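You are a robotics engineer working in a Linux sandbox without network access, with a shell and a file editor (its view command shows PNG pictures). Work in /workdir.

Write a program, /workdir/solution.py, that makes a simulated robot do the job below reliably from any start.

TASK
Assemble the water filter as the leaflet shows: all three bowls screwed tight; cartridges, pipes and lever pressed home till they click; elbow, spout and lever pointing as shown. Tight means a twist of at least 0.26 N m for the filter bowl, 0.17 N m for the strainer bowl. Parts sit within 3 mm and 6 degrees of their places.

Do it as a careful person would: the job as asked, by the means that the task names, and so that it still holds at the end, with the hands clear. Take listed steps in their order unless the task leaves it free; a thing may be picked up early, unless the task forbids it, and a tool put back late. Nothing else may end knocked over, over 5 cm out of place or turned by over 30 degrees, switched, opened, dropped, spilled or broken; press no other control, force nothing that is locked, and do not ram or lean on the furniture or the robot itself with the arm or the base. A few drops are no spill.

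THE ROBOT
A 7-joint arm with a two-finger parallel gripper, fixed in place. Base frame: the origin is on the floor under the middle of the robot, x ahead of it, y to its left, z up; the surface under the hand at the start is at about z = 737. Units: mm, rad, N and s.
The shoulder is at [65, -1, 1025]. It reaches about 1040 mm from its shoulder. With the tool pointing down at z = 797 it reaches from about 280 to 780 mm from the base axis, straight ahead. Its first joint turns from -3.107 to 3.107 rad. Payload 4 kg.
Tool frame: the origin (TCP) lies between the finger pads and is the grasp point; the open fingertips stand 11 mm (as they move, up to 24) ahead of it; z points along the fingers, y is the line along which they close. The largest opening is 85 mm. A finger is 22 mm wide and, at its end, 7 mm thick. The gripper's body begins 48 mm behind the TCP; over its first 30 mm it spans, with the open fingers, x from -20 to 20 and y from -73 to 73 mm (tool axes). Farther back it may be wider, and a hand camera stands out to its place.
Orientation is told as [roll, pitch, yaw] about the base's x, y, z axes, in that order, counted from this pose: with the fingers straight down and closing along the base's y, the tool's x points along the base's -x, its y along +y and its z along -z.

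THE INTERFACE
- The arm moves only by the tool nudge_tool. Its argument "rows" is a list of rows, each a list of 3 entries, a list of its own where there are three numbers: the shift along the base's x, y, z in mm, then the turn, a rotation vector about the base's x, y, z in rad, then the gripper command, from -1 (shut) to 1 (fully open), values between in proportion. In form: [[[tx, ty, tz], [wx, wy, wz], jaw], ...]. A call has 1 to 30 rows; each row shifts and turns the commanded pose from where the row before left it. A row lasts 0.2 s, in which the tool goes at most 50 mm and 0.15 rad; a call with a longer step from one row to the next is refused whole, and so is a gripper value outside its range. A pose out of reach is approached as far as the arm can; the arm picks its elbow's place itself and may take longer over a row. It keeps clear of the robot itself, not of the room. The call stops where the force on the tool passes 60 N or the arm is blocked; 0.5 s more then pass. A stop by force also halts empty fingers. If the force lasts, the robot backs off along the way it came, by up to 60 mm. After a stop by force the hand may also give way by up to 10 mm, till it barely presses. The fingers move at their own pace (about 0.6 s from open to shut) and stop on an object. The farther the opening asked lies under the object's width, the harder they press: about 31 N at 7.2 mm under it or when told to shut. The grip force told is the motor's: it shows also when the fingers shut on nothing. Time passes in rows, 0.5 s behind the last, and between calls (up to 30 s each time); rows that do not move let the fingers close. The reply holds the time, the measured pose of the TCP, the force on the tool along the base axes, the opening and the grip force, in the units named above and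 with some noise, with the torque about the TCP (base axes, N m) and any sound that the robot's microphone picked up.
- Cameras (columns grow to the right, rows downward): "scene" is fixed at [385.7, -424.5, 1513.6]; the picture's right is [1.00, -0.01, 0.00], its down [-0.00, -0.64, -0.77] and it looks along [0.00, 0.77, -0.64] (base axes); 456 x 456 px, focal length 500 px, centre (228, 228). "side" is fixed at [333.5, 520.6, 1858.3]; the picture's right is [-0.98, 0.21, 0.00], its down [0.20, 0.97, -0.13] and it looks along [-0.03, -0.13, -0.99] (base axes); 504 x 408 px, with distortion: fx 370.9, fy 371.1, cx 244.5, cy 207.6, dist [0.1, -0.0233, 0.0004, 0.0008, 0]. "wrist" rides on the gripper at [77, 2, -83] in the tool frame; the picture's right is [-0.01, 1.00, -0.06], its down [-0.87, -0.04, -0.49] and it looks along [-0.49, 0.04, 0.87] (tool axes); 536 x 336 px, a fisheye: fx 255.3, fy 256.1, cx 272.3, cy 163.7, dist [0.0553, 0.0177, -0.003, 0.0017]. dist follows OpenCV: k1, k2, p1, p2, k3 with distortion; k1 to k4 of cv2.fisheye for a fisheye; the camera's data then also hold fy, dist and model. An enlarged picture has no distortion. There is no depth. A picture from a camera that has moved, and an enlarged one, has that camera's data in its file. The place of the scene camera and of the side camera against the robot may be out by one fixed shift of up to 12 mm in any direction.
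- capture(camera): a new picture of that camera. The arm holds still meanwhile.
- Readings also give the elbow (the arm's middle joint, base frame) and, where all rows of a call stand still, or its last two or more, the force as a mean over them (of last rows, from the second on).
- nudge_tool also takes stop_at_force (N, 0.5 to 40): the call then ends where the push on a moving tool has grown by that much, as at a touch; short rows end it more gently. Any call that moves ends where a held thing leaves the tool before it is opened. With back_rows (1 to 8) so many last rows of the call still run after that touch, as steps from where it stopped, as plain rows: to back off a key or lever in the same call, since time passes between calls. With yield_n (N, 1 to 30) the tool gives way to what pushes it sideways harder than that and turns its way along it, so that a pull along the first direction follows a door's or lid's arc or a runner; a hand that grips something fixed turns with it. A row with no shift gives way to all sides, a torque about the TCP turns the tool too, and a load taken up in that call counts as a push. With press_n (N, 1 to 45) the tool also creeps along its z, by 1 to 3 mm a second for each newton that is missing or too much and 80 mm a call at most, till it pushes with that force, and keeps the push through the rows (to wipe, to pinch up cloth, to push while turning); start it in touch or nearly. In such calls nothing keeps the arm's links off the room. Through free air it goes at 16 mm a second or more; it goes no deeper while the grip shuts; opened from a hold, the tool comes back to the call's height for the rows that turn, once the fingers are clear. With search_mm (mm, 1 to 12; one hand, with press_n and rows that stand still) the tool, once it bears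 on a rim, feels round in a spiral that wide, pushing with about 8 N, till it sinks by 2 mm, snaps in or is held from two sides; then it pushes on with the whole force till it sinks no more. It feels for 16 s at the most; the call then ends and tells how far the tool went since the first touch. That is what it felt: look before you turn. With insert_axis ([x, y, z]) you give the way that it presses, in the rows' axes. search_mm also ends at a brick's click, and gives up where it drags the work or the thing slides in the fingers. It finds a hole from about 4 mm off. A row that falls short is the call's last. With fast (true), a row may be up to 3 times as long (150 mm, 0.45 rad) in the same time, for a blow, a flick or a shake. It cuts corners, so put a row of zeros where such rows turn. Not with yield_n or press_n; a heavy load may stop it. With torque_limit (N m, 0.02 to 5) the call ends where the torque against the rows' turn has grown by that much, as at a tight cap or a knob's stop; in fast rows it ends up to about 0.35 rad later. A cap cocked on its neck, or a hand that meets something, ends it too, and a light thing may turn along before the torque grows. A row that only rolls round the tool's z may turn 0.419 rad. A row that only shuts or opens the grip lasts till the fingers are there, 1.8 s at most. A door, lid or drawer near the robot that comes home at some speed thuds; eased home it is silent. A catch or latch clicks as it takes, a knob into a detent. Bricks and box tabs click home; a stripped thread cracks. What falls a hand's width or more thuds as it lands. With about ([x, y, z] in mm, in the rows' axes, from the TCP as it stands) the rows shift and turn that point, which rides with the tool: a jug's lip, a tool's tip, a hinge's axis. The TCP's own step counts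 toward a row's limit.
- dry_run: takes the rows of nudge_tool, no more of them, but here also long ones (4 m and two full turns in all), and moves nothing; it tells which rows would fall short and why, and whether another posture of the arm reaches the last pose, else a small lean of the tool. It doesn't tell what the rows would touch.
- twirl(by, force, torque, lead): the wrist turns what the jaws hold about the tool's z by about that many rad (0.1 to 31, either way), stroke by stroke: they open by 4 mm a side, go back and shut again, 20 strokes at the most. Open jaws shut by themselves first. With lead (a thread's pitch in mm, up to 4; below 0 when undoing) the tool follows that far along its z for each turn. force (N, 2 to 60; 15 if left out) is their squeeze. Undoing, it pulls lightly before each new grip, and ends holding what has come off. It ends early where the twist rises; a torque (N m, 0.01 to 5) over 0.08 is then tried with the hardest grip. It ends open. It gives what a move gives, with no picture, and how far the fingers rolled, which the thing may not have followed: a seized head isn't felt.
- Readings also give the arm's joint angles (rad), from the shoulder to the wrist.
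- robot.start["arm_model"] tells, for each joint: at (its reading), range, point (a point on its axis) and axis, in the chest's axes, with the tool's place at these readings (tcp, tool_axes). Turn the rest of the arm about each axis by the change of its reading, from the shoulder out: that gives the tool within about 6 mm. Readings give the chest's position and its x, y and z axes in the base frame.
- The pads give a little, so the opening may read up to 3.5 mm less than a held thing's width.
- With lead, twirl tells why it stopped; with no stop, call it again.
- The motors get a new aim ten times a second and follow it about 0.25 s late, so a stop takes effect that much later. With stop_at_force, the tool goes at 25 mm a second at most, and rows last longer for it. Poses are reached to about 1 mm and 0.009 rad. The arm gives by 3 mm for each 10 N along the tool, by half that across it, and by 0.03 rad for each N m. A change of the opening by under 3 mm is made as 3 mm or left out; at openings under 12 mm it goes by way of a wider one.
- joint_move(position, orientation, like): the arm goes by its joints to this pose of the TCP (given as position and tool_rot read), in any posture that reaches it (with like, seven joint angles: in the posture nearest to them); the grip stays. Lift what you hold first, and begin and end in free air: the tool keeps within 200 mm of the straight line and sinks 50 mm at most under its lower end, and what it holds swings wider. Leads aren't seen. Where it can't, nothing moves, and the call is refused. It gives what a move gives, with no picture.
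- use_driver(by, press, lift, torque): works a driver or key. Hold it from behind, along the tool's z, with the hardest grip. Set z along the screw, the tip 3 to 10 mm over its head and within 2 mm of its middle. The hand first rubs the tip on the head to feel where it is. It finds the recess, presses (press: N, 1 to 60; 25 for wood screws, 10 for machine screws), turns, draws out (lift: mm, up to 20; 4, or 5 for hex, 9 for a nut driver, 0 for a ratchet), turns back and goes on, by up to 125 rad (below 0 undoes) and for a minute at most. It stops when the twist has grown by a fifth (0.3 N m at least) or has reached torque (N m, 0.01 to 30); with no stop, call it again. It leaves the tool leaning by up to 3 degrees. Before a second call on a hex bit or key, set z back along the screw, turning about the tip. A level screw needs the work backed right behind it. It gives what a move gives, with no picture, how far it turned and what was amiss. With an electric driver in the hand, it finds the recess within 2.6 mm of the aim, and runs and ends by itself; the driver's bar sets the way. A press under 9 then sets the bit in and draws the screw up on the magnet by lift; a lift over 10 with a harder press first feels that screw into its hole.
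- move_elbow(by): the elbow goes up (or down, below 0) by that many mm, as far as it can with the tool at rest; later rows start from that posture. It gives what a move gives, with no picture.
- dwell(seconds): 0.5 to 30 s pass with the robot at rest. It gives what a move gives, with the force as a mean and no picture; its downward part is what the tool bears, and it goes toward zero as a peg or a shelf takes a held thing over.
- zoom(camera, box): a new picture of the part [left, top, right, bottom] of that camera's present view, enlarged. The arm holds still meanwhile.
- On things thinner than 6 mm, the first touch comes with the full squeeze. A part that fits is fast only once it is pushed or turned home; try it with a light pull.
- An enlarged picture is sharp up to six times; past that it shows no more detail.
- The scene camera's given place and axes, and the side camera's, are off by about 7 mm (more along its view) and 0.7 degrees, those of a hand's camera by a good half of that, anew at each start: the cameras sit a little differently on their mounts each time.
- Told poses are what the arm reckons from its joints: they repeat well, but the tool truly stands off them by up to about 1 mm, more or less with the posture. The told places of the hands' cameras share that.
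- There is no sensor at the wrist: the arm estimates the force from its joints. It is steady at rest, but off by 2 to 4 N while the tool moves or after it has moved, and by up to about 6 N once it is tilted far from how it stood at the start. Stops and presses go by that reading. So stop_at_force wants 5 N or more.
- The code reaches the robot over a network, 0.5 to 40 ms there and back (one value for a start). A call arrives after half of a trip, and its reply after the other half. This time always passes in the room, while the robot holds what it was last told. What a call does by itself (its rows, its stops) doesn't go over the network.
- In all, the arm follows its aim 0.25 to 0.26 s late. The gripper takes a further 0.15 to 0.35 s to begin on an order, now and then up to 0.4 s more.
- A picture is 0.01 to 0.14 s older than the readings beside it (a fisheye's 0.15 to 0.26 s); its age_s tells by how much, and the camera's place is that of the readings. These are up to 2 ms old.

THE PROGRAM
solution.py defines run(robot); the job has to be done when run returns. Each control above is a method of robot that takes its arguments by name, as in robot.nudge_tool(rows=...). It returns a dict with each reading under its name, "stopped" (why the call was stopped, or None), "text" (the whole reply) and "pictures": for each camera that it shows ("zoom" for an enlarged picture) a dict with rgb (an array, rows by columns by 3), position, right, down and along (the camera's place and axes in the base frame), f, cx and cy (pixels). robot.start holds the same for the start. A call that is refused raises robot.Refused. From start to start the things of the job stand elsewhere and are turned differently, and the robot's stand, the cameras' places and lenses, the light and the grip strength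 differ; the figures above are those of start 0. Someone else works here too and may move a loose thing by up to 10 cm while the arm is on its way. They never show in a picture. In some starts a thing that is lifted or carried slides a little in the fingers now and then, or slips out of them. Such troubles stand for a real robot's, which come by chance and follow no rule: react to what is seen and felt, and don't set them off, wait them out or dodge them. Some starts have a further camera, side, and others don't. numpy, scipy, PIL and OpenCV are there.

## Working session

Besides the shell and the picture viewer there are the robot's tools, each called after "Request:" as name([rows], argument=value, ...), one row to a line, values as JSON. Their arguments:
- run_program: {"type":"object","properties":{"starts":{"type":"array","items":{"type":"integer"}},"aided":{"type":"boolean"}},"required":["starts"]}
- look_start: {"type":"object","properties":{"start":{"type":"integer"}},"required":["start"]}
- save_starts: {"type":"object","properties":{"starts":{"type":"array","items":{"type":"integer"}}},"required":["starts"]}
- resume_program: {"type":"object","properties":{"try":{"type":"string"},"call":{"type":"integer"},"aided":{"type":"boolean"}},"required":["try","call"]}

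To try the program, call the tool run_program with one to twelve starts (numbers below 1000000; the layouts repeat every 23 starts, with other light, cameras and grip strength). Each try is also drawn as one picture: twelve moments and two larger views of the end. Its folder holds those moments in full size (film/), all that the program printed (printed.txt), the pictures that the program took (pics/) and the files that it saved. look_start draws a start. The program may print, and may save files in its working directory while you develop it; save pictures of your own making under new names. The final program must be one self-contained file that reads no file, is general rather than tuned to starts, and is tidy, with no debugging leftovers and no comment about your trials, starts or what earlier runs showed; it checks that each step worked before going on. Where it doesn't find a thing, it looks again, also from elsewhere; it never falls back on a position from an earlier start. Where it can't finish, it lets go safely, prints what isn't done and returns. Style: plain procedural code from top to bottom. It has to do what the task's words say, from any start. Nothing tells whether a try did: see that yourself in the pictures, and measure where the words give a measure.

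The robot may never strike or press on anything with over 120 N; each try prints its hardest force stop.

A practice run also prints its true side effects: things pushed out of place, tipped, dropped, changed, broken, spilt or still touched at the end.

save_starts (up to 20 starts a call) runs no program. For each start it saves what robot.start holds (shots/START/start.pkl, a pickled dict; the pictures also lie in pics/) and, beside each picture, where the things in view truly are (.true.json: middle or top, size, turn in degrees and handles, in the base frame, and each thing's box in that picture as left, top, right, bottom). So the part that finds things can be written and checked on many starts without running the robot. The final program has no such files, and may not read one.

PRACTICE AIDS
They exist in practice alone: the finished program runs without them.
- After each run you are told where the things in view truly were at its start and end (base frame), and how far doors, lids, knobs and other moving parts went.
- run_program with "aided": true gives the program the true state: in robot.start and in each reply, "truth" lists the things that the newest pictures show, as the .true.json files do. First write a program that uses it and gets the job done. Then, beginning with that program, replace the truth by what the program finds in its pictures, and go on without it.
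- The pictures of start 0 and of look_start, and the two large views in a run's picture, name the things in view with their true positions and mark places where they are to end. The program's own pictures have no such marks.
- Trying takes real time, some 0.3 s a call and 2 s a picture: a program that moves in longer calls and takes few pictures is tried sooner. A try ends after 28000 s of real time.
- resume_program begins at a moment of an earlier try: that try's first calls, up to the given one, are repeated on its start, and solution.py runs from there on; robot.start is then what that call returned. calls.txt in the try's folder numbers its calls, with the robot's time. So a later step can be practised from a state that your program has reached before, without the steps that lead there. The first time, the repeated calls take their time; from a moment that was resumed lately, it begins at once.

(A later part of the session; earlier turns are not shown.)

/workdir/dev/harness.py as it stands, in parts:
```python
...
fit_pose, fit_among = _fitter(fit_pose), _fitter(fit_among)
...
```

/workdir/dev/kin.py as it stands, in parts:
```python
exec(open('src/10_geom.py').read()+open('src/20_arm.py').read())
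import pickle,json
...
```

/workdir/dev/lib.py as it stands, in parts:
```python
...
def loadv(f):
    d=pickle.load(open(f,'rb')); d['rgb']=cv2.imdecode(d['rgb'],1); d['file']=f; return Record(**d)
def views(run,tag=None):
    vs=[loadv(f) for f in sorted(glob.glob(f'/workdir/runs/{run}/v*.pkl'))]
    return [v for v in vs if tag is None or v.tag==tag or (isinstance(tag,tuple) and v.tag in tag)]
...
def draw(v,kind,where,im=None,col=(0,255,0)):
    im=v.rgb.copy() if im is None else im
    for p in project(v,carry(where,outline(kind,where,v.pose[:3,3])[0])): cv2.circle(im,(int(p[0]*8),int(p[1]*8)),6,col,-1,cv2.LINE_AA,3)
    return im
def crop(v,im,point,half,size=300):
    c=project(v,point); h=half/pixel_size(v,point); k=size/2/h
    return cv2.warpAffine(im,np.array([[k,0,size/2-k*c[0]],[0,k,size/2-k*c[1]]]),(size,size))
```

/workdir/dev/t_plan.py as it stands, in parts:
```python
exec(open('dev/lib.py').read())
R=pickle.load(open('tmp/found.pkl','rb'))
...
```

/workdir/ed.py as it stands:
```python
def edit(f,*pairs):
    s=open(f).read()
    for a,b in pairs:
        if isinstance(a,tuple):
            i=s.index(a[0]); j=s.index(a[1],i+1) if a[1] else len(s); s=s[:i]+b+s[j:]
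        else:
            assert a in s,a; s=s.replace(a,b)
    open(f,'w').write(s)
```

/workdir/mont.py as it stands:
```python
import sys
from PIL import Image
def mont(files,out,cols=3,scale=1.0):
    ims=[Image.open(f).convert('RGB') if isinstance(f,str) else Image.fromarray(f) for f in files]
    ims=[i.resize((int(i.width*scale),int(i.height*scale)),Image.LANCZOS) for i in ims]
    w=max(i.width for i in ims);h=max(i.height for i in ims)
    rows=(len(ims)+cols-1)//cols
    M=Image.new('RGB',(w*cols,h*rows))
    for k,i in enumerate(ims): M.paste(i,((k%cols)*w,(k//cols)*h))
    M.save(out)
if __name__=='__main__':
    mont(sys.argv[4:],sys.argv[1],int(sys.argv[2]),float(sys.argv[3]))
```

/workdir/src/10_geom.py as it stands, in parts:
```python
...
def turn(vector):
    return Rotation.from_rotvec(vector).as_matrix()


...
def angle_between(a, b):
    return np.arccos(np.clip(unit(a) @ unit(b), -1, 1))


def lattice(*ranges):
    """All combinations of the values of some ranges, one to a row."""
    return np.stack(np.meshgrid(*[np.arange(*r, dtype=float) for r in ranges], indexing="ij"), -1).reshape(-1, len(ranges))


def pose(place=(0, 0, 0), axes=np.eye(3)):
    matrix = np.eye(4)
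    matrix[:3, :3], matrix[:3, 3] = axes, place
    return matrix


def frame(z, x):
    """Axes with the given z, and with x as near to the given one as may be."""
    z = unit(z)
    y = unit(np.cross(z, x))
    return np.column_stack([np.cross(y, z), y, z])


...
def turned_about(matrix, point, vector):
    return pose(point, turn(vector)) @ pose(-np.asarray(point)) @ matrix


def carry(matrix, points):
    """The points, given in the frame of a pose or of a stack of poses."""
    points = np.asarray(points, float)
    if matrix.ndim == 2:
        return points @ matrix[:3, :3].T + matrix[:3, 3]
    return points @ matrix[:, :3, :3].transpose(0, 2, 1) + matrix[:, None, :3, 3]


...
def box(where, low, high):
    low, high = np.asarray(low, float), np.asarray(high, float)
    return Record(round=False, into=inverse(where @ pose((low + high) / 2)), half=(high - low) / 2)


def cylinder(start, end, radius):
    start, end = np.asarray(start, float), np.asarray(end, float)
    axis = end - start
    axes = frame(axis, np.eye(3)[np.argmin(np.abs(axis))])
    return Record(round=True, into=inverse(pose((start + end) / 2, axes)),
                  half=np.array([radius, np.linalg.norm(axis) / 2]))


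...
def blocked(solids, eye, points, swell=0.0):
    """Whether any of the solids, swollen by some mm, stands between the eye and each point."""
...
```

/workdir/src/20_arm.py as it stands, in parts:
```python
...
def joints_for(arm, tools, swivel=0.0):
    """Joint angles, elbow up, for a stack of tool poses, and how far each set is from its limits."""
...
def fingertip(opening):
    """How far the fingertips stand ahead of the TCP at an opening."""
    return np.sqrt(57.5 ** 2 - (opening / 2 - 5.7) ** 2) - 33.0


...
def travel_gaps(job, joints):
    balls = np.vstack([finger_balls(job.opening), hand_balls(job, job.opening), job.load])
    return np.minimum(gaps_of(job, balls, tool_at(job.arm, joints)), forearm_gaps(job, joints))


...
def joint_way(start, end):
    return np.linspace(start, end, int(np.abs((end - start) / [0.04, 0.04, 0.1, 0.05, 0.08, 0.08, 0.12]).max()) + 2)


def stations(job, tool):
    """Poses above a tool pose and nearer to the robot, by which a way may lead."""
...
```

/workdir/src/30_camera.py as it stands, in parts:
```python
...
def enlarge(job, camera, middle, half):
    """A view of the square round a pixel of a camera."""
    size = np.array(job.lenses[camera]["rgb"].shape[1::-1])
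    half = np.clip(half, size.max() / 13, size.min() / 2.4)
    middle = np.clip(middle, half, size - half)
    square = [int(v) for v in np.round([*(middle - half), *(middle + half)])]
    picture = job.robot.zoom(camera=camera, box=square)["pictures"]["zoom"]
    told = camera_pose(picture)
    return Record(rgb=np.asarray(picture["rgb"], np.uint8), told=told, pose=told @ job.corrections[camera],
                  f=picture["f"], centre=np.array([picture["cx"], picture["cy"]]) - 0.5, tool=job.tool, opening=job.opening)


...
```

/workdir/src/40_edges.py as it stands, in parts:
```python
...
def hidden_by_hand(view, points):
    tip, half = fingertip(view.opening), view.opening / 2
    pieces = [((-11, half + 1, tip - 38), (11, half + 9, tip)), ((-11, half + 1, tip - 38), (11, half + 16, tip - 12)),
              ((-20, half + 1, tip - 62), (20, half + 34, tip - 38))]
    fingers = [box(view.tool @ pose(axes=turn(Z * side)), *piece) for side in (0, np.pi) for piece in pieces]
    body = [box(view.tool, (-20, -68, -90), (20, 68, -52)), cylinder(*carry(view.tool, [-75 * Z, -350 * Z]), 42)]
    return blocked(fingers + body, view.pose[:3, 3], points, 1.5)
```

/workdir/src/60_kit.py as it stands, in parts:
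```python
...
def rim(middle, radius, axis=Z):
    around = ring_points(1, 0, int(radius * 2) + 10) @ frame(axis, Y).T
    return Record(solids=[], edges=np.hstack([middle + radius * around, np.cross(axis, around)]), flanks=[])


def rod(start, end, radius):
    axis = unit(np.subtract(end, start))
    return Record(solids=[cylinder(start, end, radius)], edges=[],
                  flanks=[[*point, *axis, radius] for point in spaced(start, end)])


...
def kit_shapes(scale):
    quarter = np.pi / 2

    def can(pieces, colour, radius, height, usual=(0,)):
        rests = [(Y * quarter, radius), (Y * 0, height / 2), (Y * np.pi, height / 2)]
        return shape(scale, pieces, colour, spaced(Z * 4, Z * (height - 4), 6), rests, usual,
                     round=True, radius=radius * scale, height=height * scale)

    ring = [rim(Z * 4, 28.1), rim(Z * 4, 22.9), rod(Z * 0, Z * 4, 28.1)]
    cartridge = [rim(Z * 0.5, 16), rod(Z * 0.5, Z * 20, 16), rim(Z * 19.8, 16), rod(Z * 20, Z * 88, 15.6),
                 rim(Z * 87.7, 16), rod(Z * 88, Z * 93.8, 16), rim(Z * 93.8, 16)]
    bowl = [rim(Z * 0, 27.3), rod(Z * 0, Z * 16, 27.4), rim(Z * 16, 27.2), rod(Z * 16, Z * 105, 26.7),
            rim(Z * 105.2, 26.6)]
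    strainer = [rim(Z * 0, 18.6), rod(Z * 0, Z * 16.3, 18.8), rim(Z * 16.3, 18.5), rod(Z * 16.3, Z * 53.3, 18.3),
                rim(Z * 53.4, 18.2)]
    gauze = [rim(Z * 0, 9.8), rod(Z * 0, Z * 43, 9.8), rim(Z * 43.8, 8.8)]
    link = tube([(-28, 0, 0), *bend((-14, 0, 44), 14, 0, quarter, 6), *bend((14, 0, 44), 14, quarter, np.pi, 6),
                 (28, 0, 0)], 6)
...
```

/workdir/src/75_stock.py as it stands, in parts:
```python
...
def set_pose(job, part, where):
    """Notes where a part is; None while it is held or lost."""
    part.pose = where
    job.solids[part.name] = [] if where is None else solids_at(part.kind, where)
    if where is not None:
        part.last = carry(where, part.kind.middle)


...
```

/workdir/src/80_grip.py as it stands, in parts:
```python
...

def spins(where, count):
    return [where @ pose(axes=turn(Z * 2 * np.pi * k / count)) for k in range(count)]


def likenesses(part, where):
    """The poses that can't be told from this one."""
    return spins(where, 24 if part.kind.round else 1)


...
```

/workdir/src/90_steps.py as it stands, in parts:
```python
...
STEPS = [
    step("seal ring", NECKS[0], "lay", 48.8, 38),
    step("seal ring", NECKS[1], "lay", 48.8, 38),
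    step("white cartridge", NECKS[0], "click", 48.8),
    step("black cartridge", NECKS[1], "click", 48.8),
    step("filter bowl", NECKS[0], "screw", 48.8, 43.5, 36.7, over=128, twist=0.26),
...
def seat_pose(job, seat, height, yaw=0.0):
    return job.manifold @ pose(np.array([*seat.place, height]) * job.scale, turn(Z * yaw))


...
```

View /workdir/tmp/m.png

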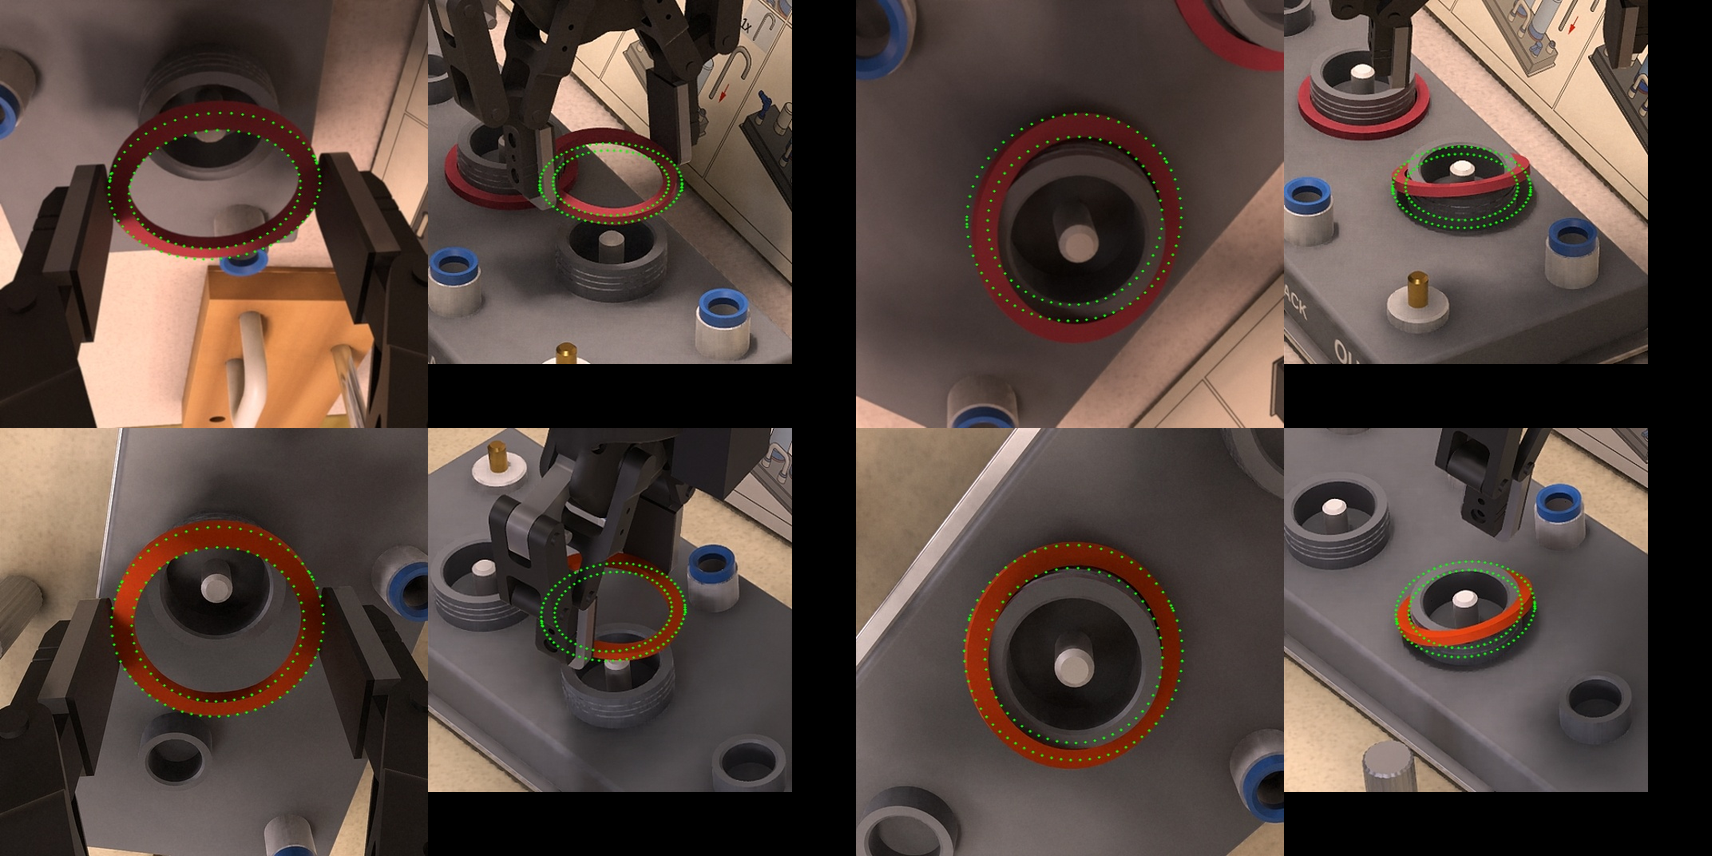

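```bash
cd /workdir
python3 - <<'E'
exec(open('ed.py').read())
edit('src/60_kit.py',
("    ring = [rim(Z * 4, 28.1), rim(Z * 4, 22.9), rod(Z * 0, Z * 4, 28.1)]\n",
"""    wall = [box(where, (23.1, -5.4, 0), (27.7, 5.4, 4)) for where in spins(np.eye(4), 16)]
    ring = [rim(Z * height, radius) for height in (0, 4) for radius in (22.9, 28.1)]
    ring.append(Record(solids=wall, edges=[], flanks=rod(Z * 0, Z * 4, 28.1).flanks))
"""))
edit('src/80_grip.py',(("def spins(","def likenesses"),""))
edit('src/10_geom.py',("def carry(","""def spins(where, count):
    \"\"\"A pose turned round its own z in even steps.\"\"\"
    return [where @ pose(axes=turn(Z * 2 * np.pi * k / count)) for k in range(count)]


def carry("""))
edit('src/40_edges.py',("""    return blocked(fingers + body, view""","""    return blocked(fingers + body + view.arm, view"""))
edit('src/30_camera.py',("""    return Record(rgb=np.asarray(picture["rgb"], np.uint8), told=told, pose=told @ job.corrections[camera],
                  f=picture["f"], centre=np.array([picture["cx"], picture["cy"]]) - 0.5, tool=job.tool, opening=job.opening)
""","""    elbow, wrist = job.reply["elbow"], carry(job.tool, -job.arm.hand_length * Z)
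    arm = [cylinder(job.arm.points[1], elbow, 50), cylinder(elbow, wrist, 48)] if camera == "scene" else []
    return Record(rgb=np.asarray(picture["rgb"], np.uint8), told=told, pose=told @ job.corrections[camera], f=picture["f"],
                  centre=np.array([picture["cx"], picture["cy"]]) - 0.5, tool=job.tool, opening=job.opening, arm=arm)
"""))
edit('dev/lib.py',("d['file']=f; return","d['file']=f; d.setdefault('arm',[]); return"),
("def views(","""def V(run,*ns): return [loadv(f'/workdir/runs/{run}/v{n:04d}.pkl') for n in ns]
def J(run,name):
    job=Record(**pickle.load(open(f'/workdir/runs/{run}/c_{name}.pkl','rb'))[1]); job.kinds=kit_shapes(job.scale)
    for p in job.parts.values(): p.kind=job.kinds[p.name.rstrip(' 12')]; set_pose(job,p,p.pose)
    return job
def views("""))
E
cat > tmp/d1.py <<'E'
exec(open('/workdir/dev/lib.py').read())
ims=[]
for run,c,ns,tilt in (('016_start1',1,(113,114),12),('016_start1',1,(117,118),12),('016_start0',0,(74,75),0),('016_start0',1,(115,116),0),('016_start1',0,(73,74),0)):
    job=J(run,c); vs=V(run,*ns); kind=job.kinds['seal ring']; tool=vs[0].tool
    tr=min((t for t in vs[0].truth if t['name']=='seal ring'),key=lambda t:np.linalg.norm(np.array(t['centre'])-tool[:3,3]))
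    where=pose(carry(tool,Z*(fingertip(57)-4))-2*Z)
    pads = carry(tool, 14 * Z)
    poses = [turned_about(where, pads, tool[:3, 1] * angle) for angle in sorted(np.arange(-8, 9) * 0.06, key=abs)]
    shifts = lattice((-15, 16, 2.5), (0, 1), (-15, 16, 2.5)) @ tool[:3, :3].T
    for use in (vs[:1],vs):
        t=time.time(); w,q=fit_among(use, kind, poses, shifts, (1.5, 0.5, 1.5, 0.01, 0.05, 0.01), [], tool)
        print(run,len(use),'q %.2f'%q,'moved',(carry(w,kind.middle)-carry(where,kind.middle))@tool[:3,:3],'err',carry(w,kind.middle)-tr['centre'],'tilt',np.degrees(angle_between(w[:3,2],Z)).round(1),tr['tilt'],'%.1fs'%(time.time()-t))
    ims+=[crop(v,draw(v,kind,w),w[:3,3],38,380) for v in vs]
Image.fromarray(np.vstack([np.hstack(ims[2:6]),np.hstack(ims[6:10])])).save('/workdir/tmp/m.png')
E
OMP_NUM_THREADS=1 python3 tmp/d1.py
```

```text
016_start1 1 q 0.83 moved [-2.81  0.54  4.84] err [ 2.35 -1.18 -2.13] tilt 3.5 1 0.2s
016_start1 2 q 0.66 moved [-0.04  0.11  1.4 ] err [-0.59  0.64  0.66] tilt 1.3 1 0.3s
016_start1 1 q 0.84 moved [-2.51  0.25  4.68] err [ 1.95 -0.88 -1.63] tilt 0.4 4 0.2s
016_start1 2 q 0.70 moved [-1.78  0.1   3.95] err [ 1.21 -0.47 -1.01] tilt 0.4 4 0.3s
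016_start0 1 q 0.71 moved [-4.22  0.02  8.1 ] err [ 3.07 -1.81 -6.37] tilt 10.4 0 0.2s
016_start0 2 q 0.68 moved [-1.85  0.08  4.55] err [ 1.03 -0.58 -2.81] tilt 6.6 0 0.3s
016_start0 1 q 0.79 moved [-1.19 -0.2   3.45] err [ 1.23 -0.57 -2.62] tilt 6.3 1 0.2s
016_start0 2 q 0.73 moved [-0.78 -0.16  2.36] err [ 0.89 -0.34 -1.53] tilt 4.1 1 0.4s
016_start1 1 q 0.85 moved [-0.08 -0.03  1.93] err [ 0.35 -0.31 -0.46] tilt 2.3 0 0.2s
016_start1 2 q 0.74 moved [ 0.54 -0.06  1.04] err [0.09 0.26 0.44] tilt 1.1 0 0.4s
```

View /workdir/tmp/m.png

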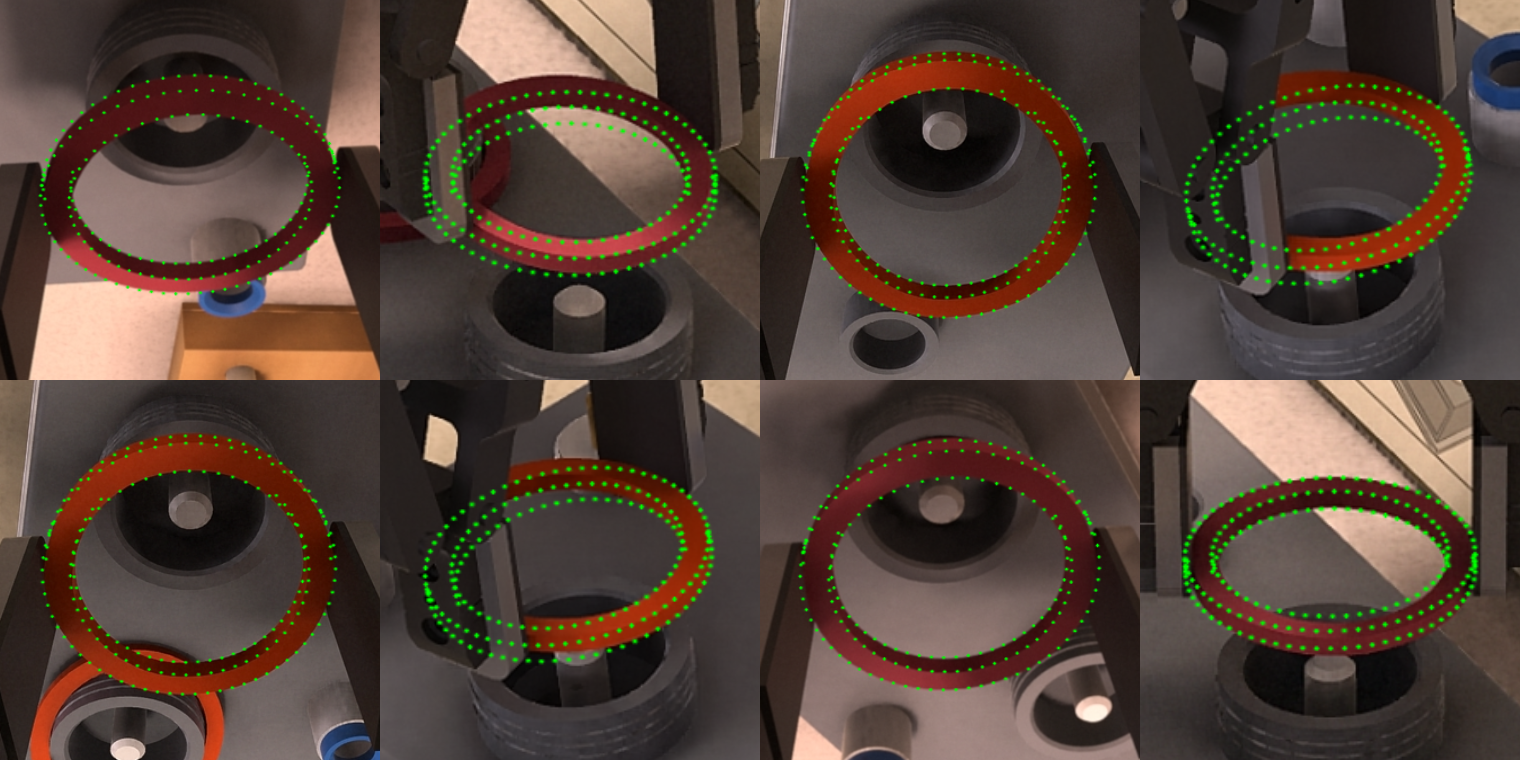

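```bash
cd /workdir && python3 - <<'E'
exec(open('ed.py').read())
edit('tmp/d1.py',("    pads = carry(tool","    k=1-(vs[0].opening-float(sys.argv[1]))/(56.2*job.scale); where=pose(where[:3,3],frame(Z,tool[:3,0]))@np.diag([1+.92*k,1-k,1,1]); print(k*57)\n    pads = carry(tool"))
E
OMP_NUM_THREADS=1 python3 tmp/d1.py 0 | cut -c1-120; OMP_NUM_THREADS=1 python3 tmp/d1.py -0.5 | grep ' 2 q'| cut -c1-120
```

```text
1.581432546136684
016_start1 1 q 0.83 moved [-0.5   0.39  1.73] err [-0.01  0.53  0.43] tilt 0.7 1 0.2s
016_start1 2 q 0.80 moved [-0.58  0.46  1.78] err [0.09 0.53 0.4 ] tilt 0.6 1 0.4s
1.581432546136684
016_start1 1 q 0.85 moved [-1.34  0.21  3.05] err [ 0.84 -0.03 -0.18] tilt 2.1 4 0.2s
016_start1 2 q 0.80 moved [-0.63  0.22  2.02] err [0.19 0.52 0.73] tilt 3.1 4 0.3s
2.2607754854056408
016_start0 1 q 0.87 moved [-0.64 -0.02  2.03] err [-0.08 -0.08 -0.3 ] tilt 1.5 0 0.2s
016_start0 2 q 0.82 moved [-0.73  0.02  2.1 ] err [ 0.02 -0.09 -0.37] tilt 1.5 0 0.3s
1.8582811875042125
016_start0 1 q 0.87 moved [ 0.1  -0.19  0.58] err [0.11 0.07 0.25] tilt 0.8 1 0.2s
016_start0 2 q 0.86 moved [ 0.07 -0.16  0.58] err [0.15 0.08 0.25] tilt 0.6 1 0.4s
1.581432546136684
016_start1 1 q 0.88 moved [ 0.93 -0.15  0.32] err [-0.14  0.6   1.15] tilt 0.4 0 0.2s
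016_start1 2 q 0.83 moved [ 0.27 -0.03  1.22] err [0.22 0.02 0.26] tilt 0.4 0 0.4s
016_start1 2 q 0.76 moved [-1.26  0.41  1.86] err [0.6  0.06 0.46] tilt 0.7 1 0.3s
016_start1 2 q 0.77 moved [-0.69  0.21  2.08] err [0.23 0.47 0.68] tilt 3.0 4 0.3s
016_start0 2 q 0.78 moved [-1.05  0.05  2.74] err [ 0.31 -0.22 -1.01] tilt 2.6 0 0.3s
016_start0 2 q 0.83 moved [-0.25 -0.16  1.22] err [ 0.43 -0.07 -0.39] tilt 1.8 1 0.3s
016_start1 2 q 0.83 moved [ 0.37 -0.09  1.16] err [0.13 0.09 0.31] tilt 0.7 0 0.3s
```

```bash
cd /workdir && cat > tmp/d1.py <<'E'
exec(open('/workdir/dev/lib.py').read())
job=J('016_start5',5); v=V('016_start5',327)[0]
job.tool=v.tool; job.opening=63; job.joints=joints_for(job.arm,v.tool[None])[0][0]
set_pose(job,job.parts['filter bowl 1'],seat_pose(job,STEPS[4],44.6))
print(job.joints, job.arm.range.T, job.tool[:3,2])
N,s=joints_for(job.arm,np.array([job.tool]+stations(job,job.tool))); print(np.column_stack([N,s,travel_gaps(job,N)]))
for k in range(1,7): print(travel_gaps(job,joint_way(N[0],N[k]))[:14].round())
E
OMP_NUM_THREADS=1 python3 tmp/d1.py
```

```text
[1.01 0.97 0.   2.48 2.16 1.46 2.88] [[-3.05 -2.2  -3.05  0.03 -3.05 -2.04 -3.05]
 [ 3.05  2.2   3.05  2.53  3.05  2.04  3.05]] [ 0.96 -0.02 -0.27]
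[[  1.01   0.97   0.     2.48   2.16   1.46   2.88   0.06   3.59]
 [  1.01   0.78   0.     2.5    2.14   1.37   3.03   0.03  17.67]
 [  1.01   0.5    0.     2.48   2.07   1.22  -2.99   0.05  86.82]
 [  1.27   0.82   0.     2.73   1.93   1.43   2.75  -0.2   49.26]
 [  1.35   0.26   0.     2.68   1.71   1.27  -2.94  -0.15 140.1 ]
 [  0.45   0.37   0.     1.53   0.     1.24  -0.46   0.8   89.29]
 [  0.45   0.21   0.     1.23   0.     1.7   -0.46   0.34 241.86]]
[ 4.  4.  4.  4.  9. 18.]
[  4.   2.   1.  -2.  -5.  -8. -12. -16. -21. -25. -25. -22. -25. -22.]
[ 4. -0. -2.  2. 12. 23. 36. 49.]
[  4.   3.   1.  -2.  -5.  -8. -12. -15. -14. -16. -13.  -8.  -3.   1.]
[  4. -10.   7.   9.   4.  12.  21.  34.  48.  62.  74.  74.  76.  80.]
[  4.  -3.  14.   5.  13.  32.  52.  69.  75.  83.  94. 105. 112. 110.]
```

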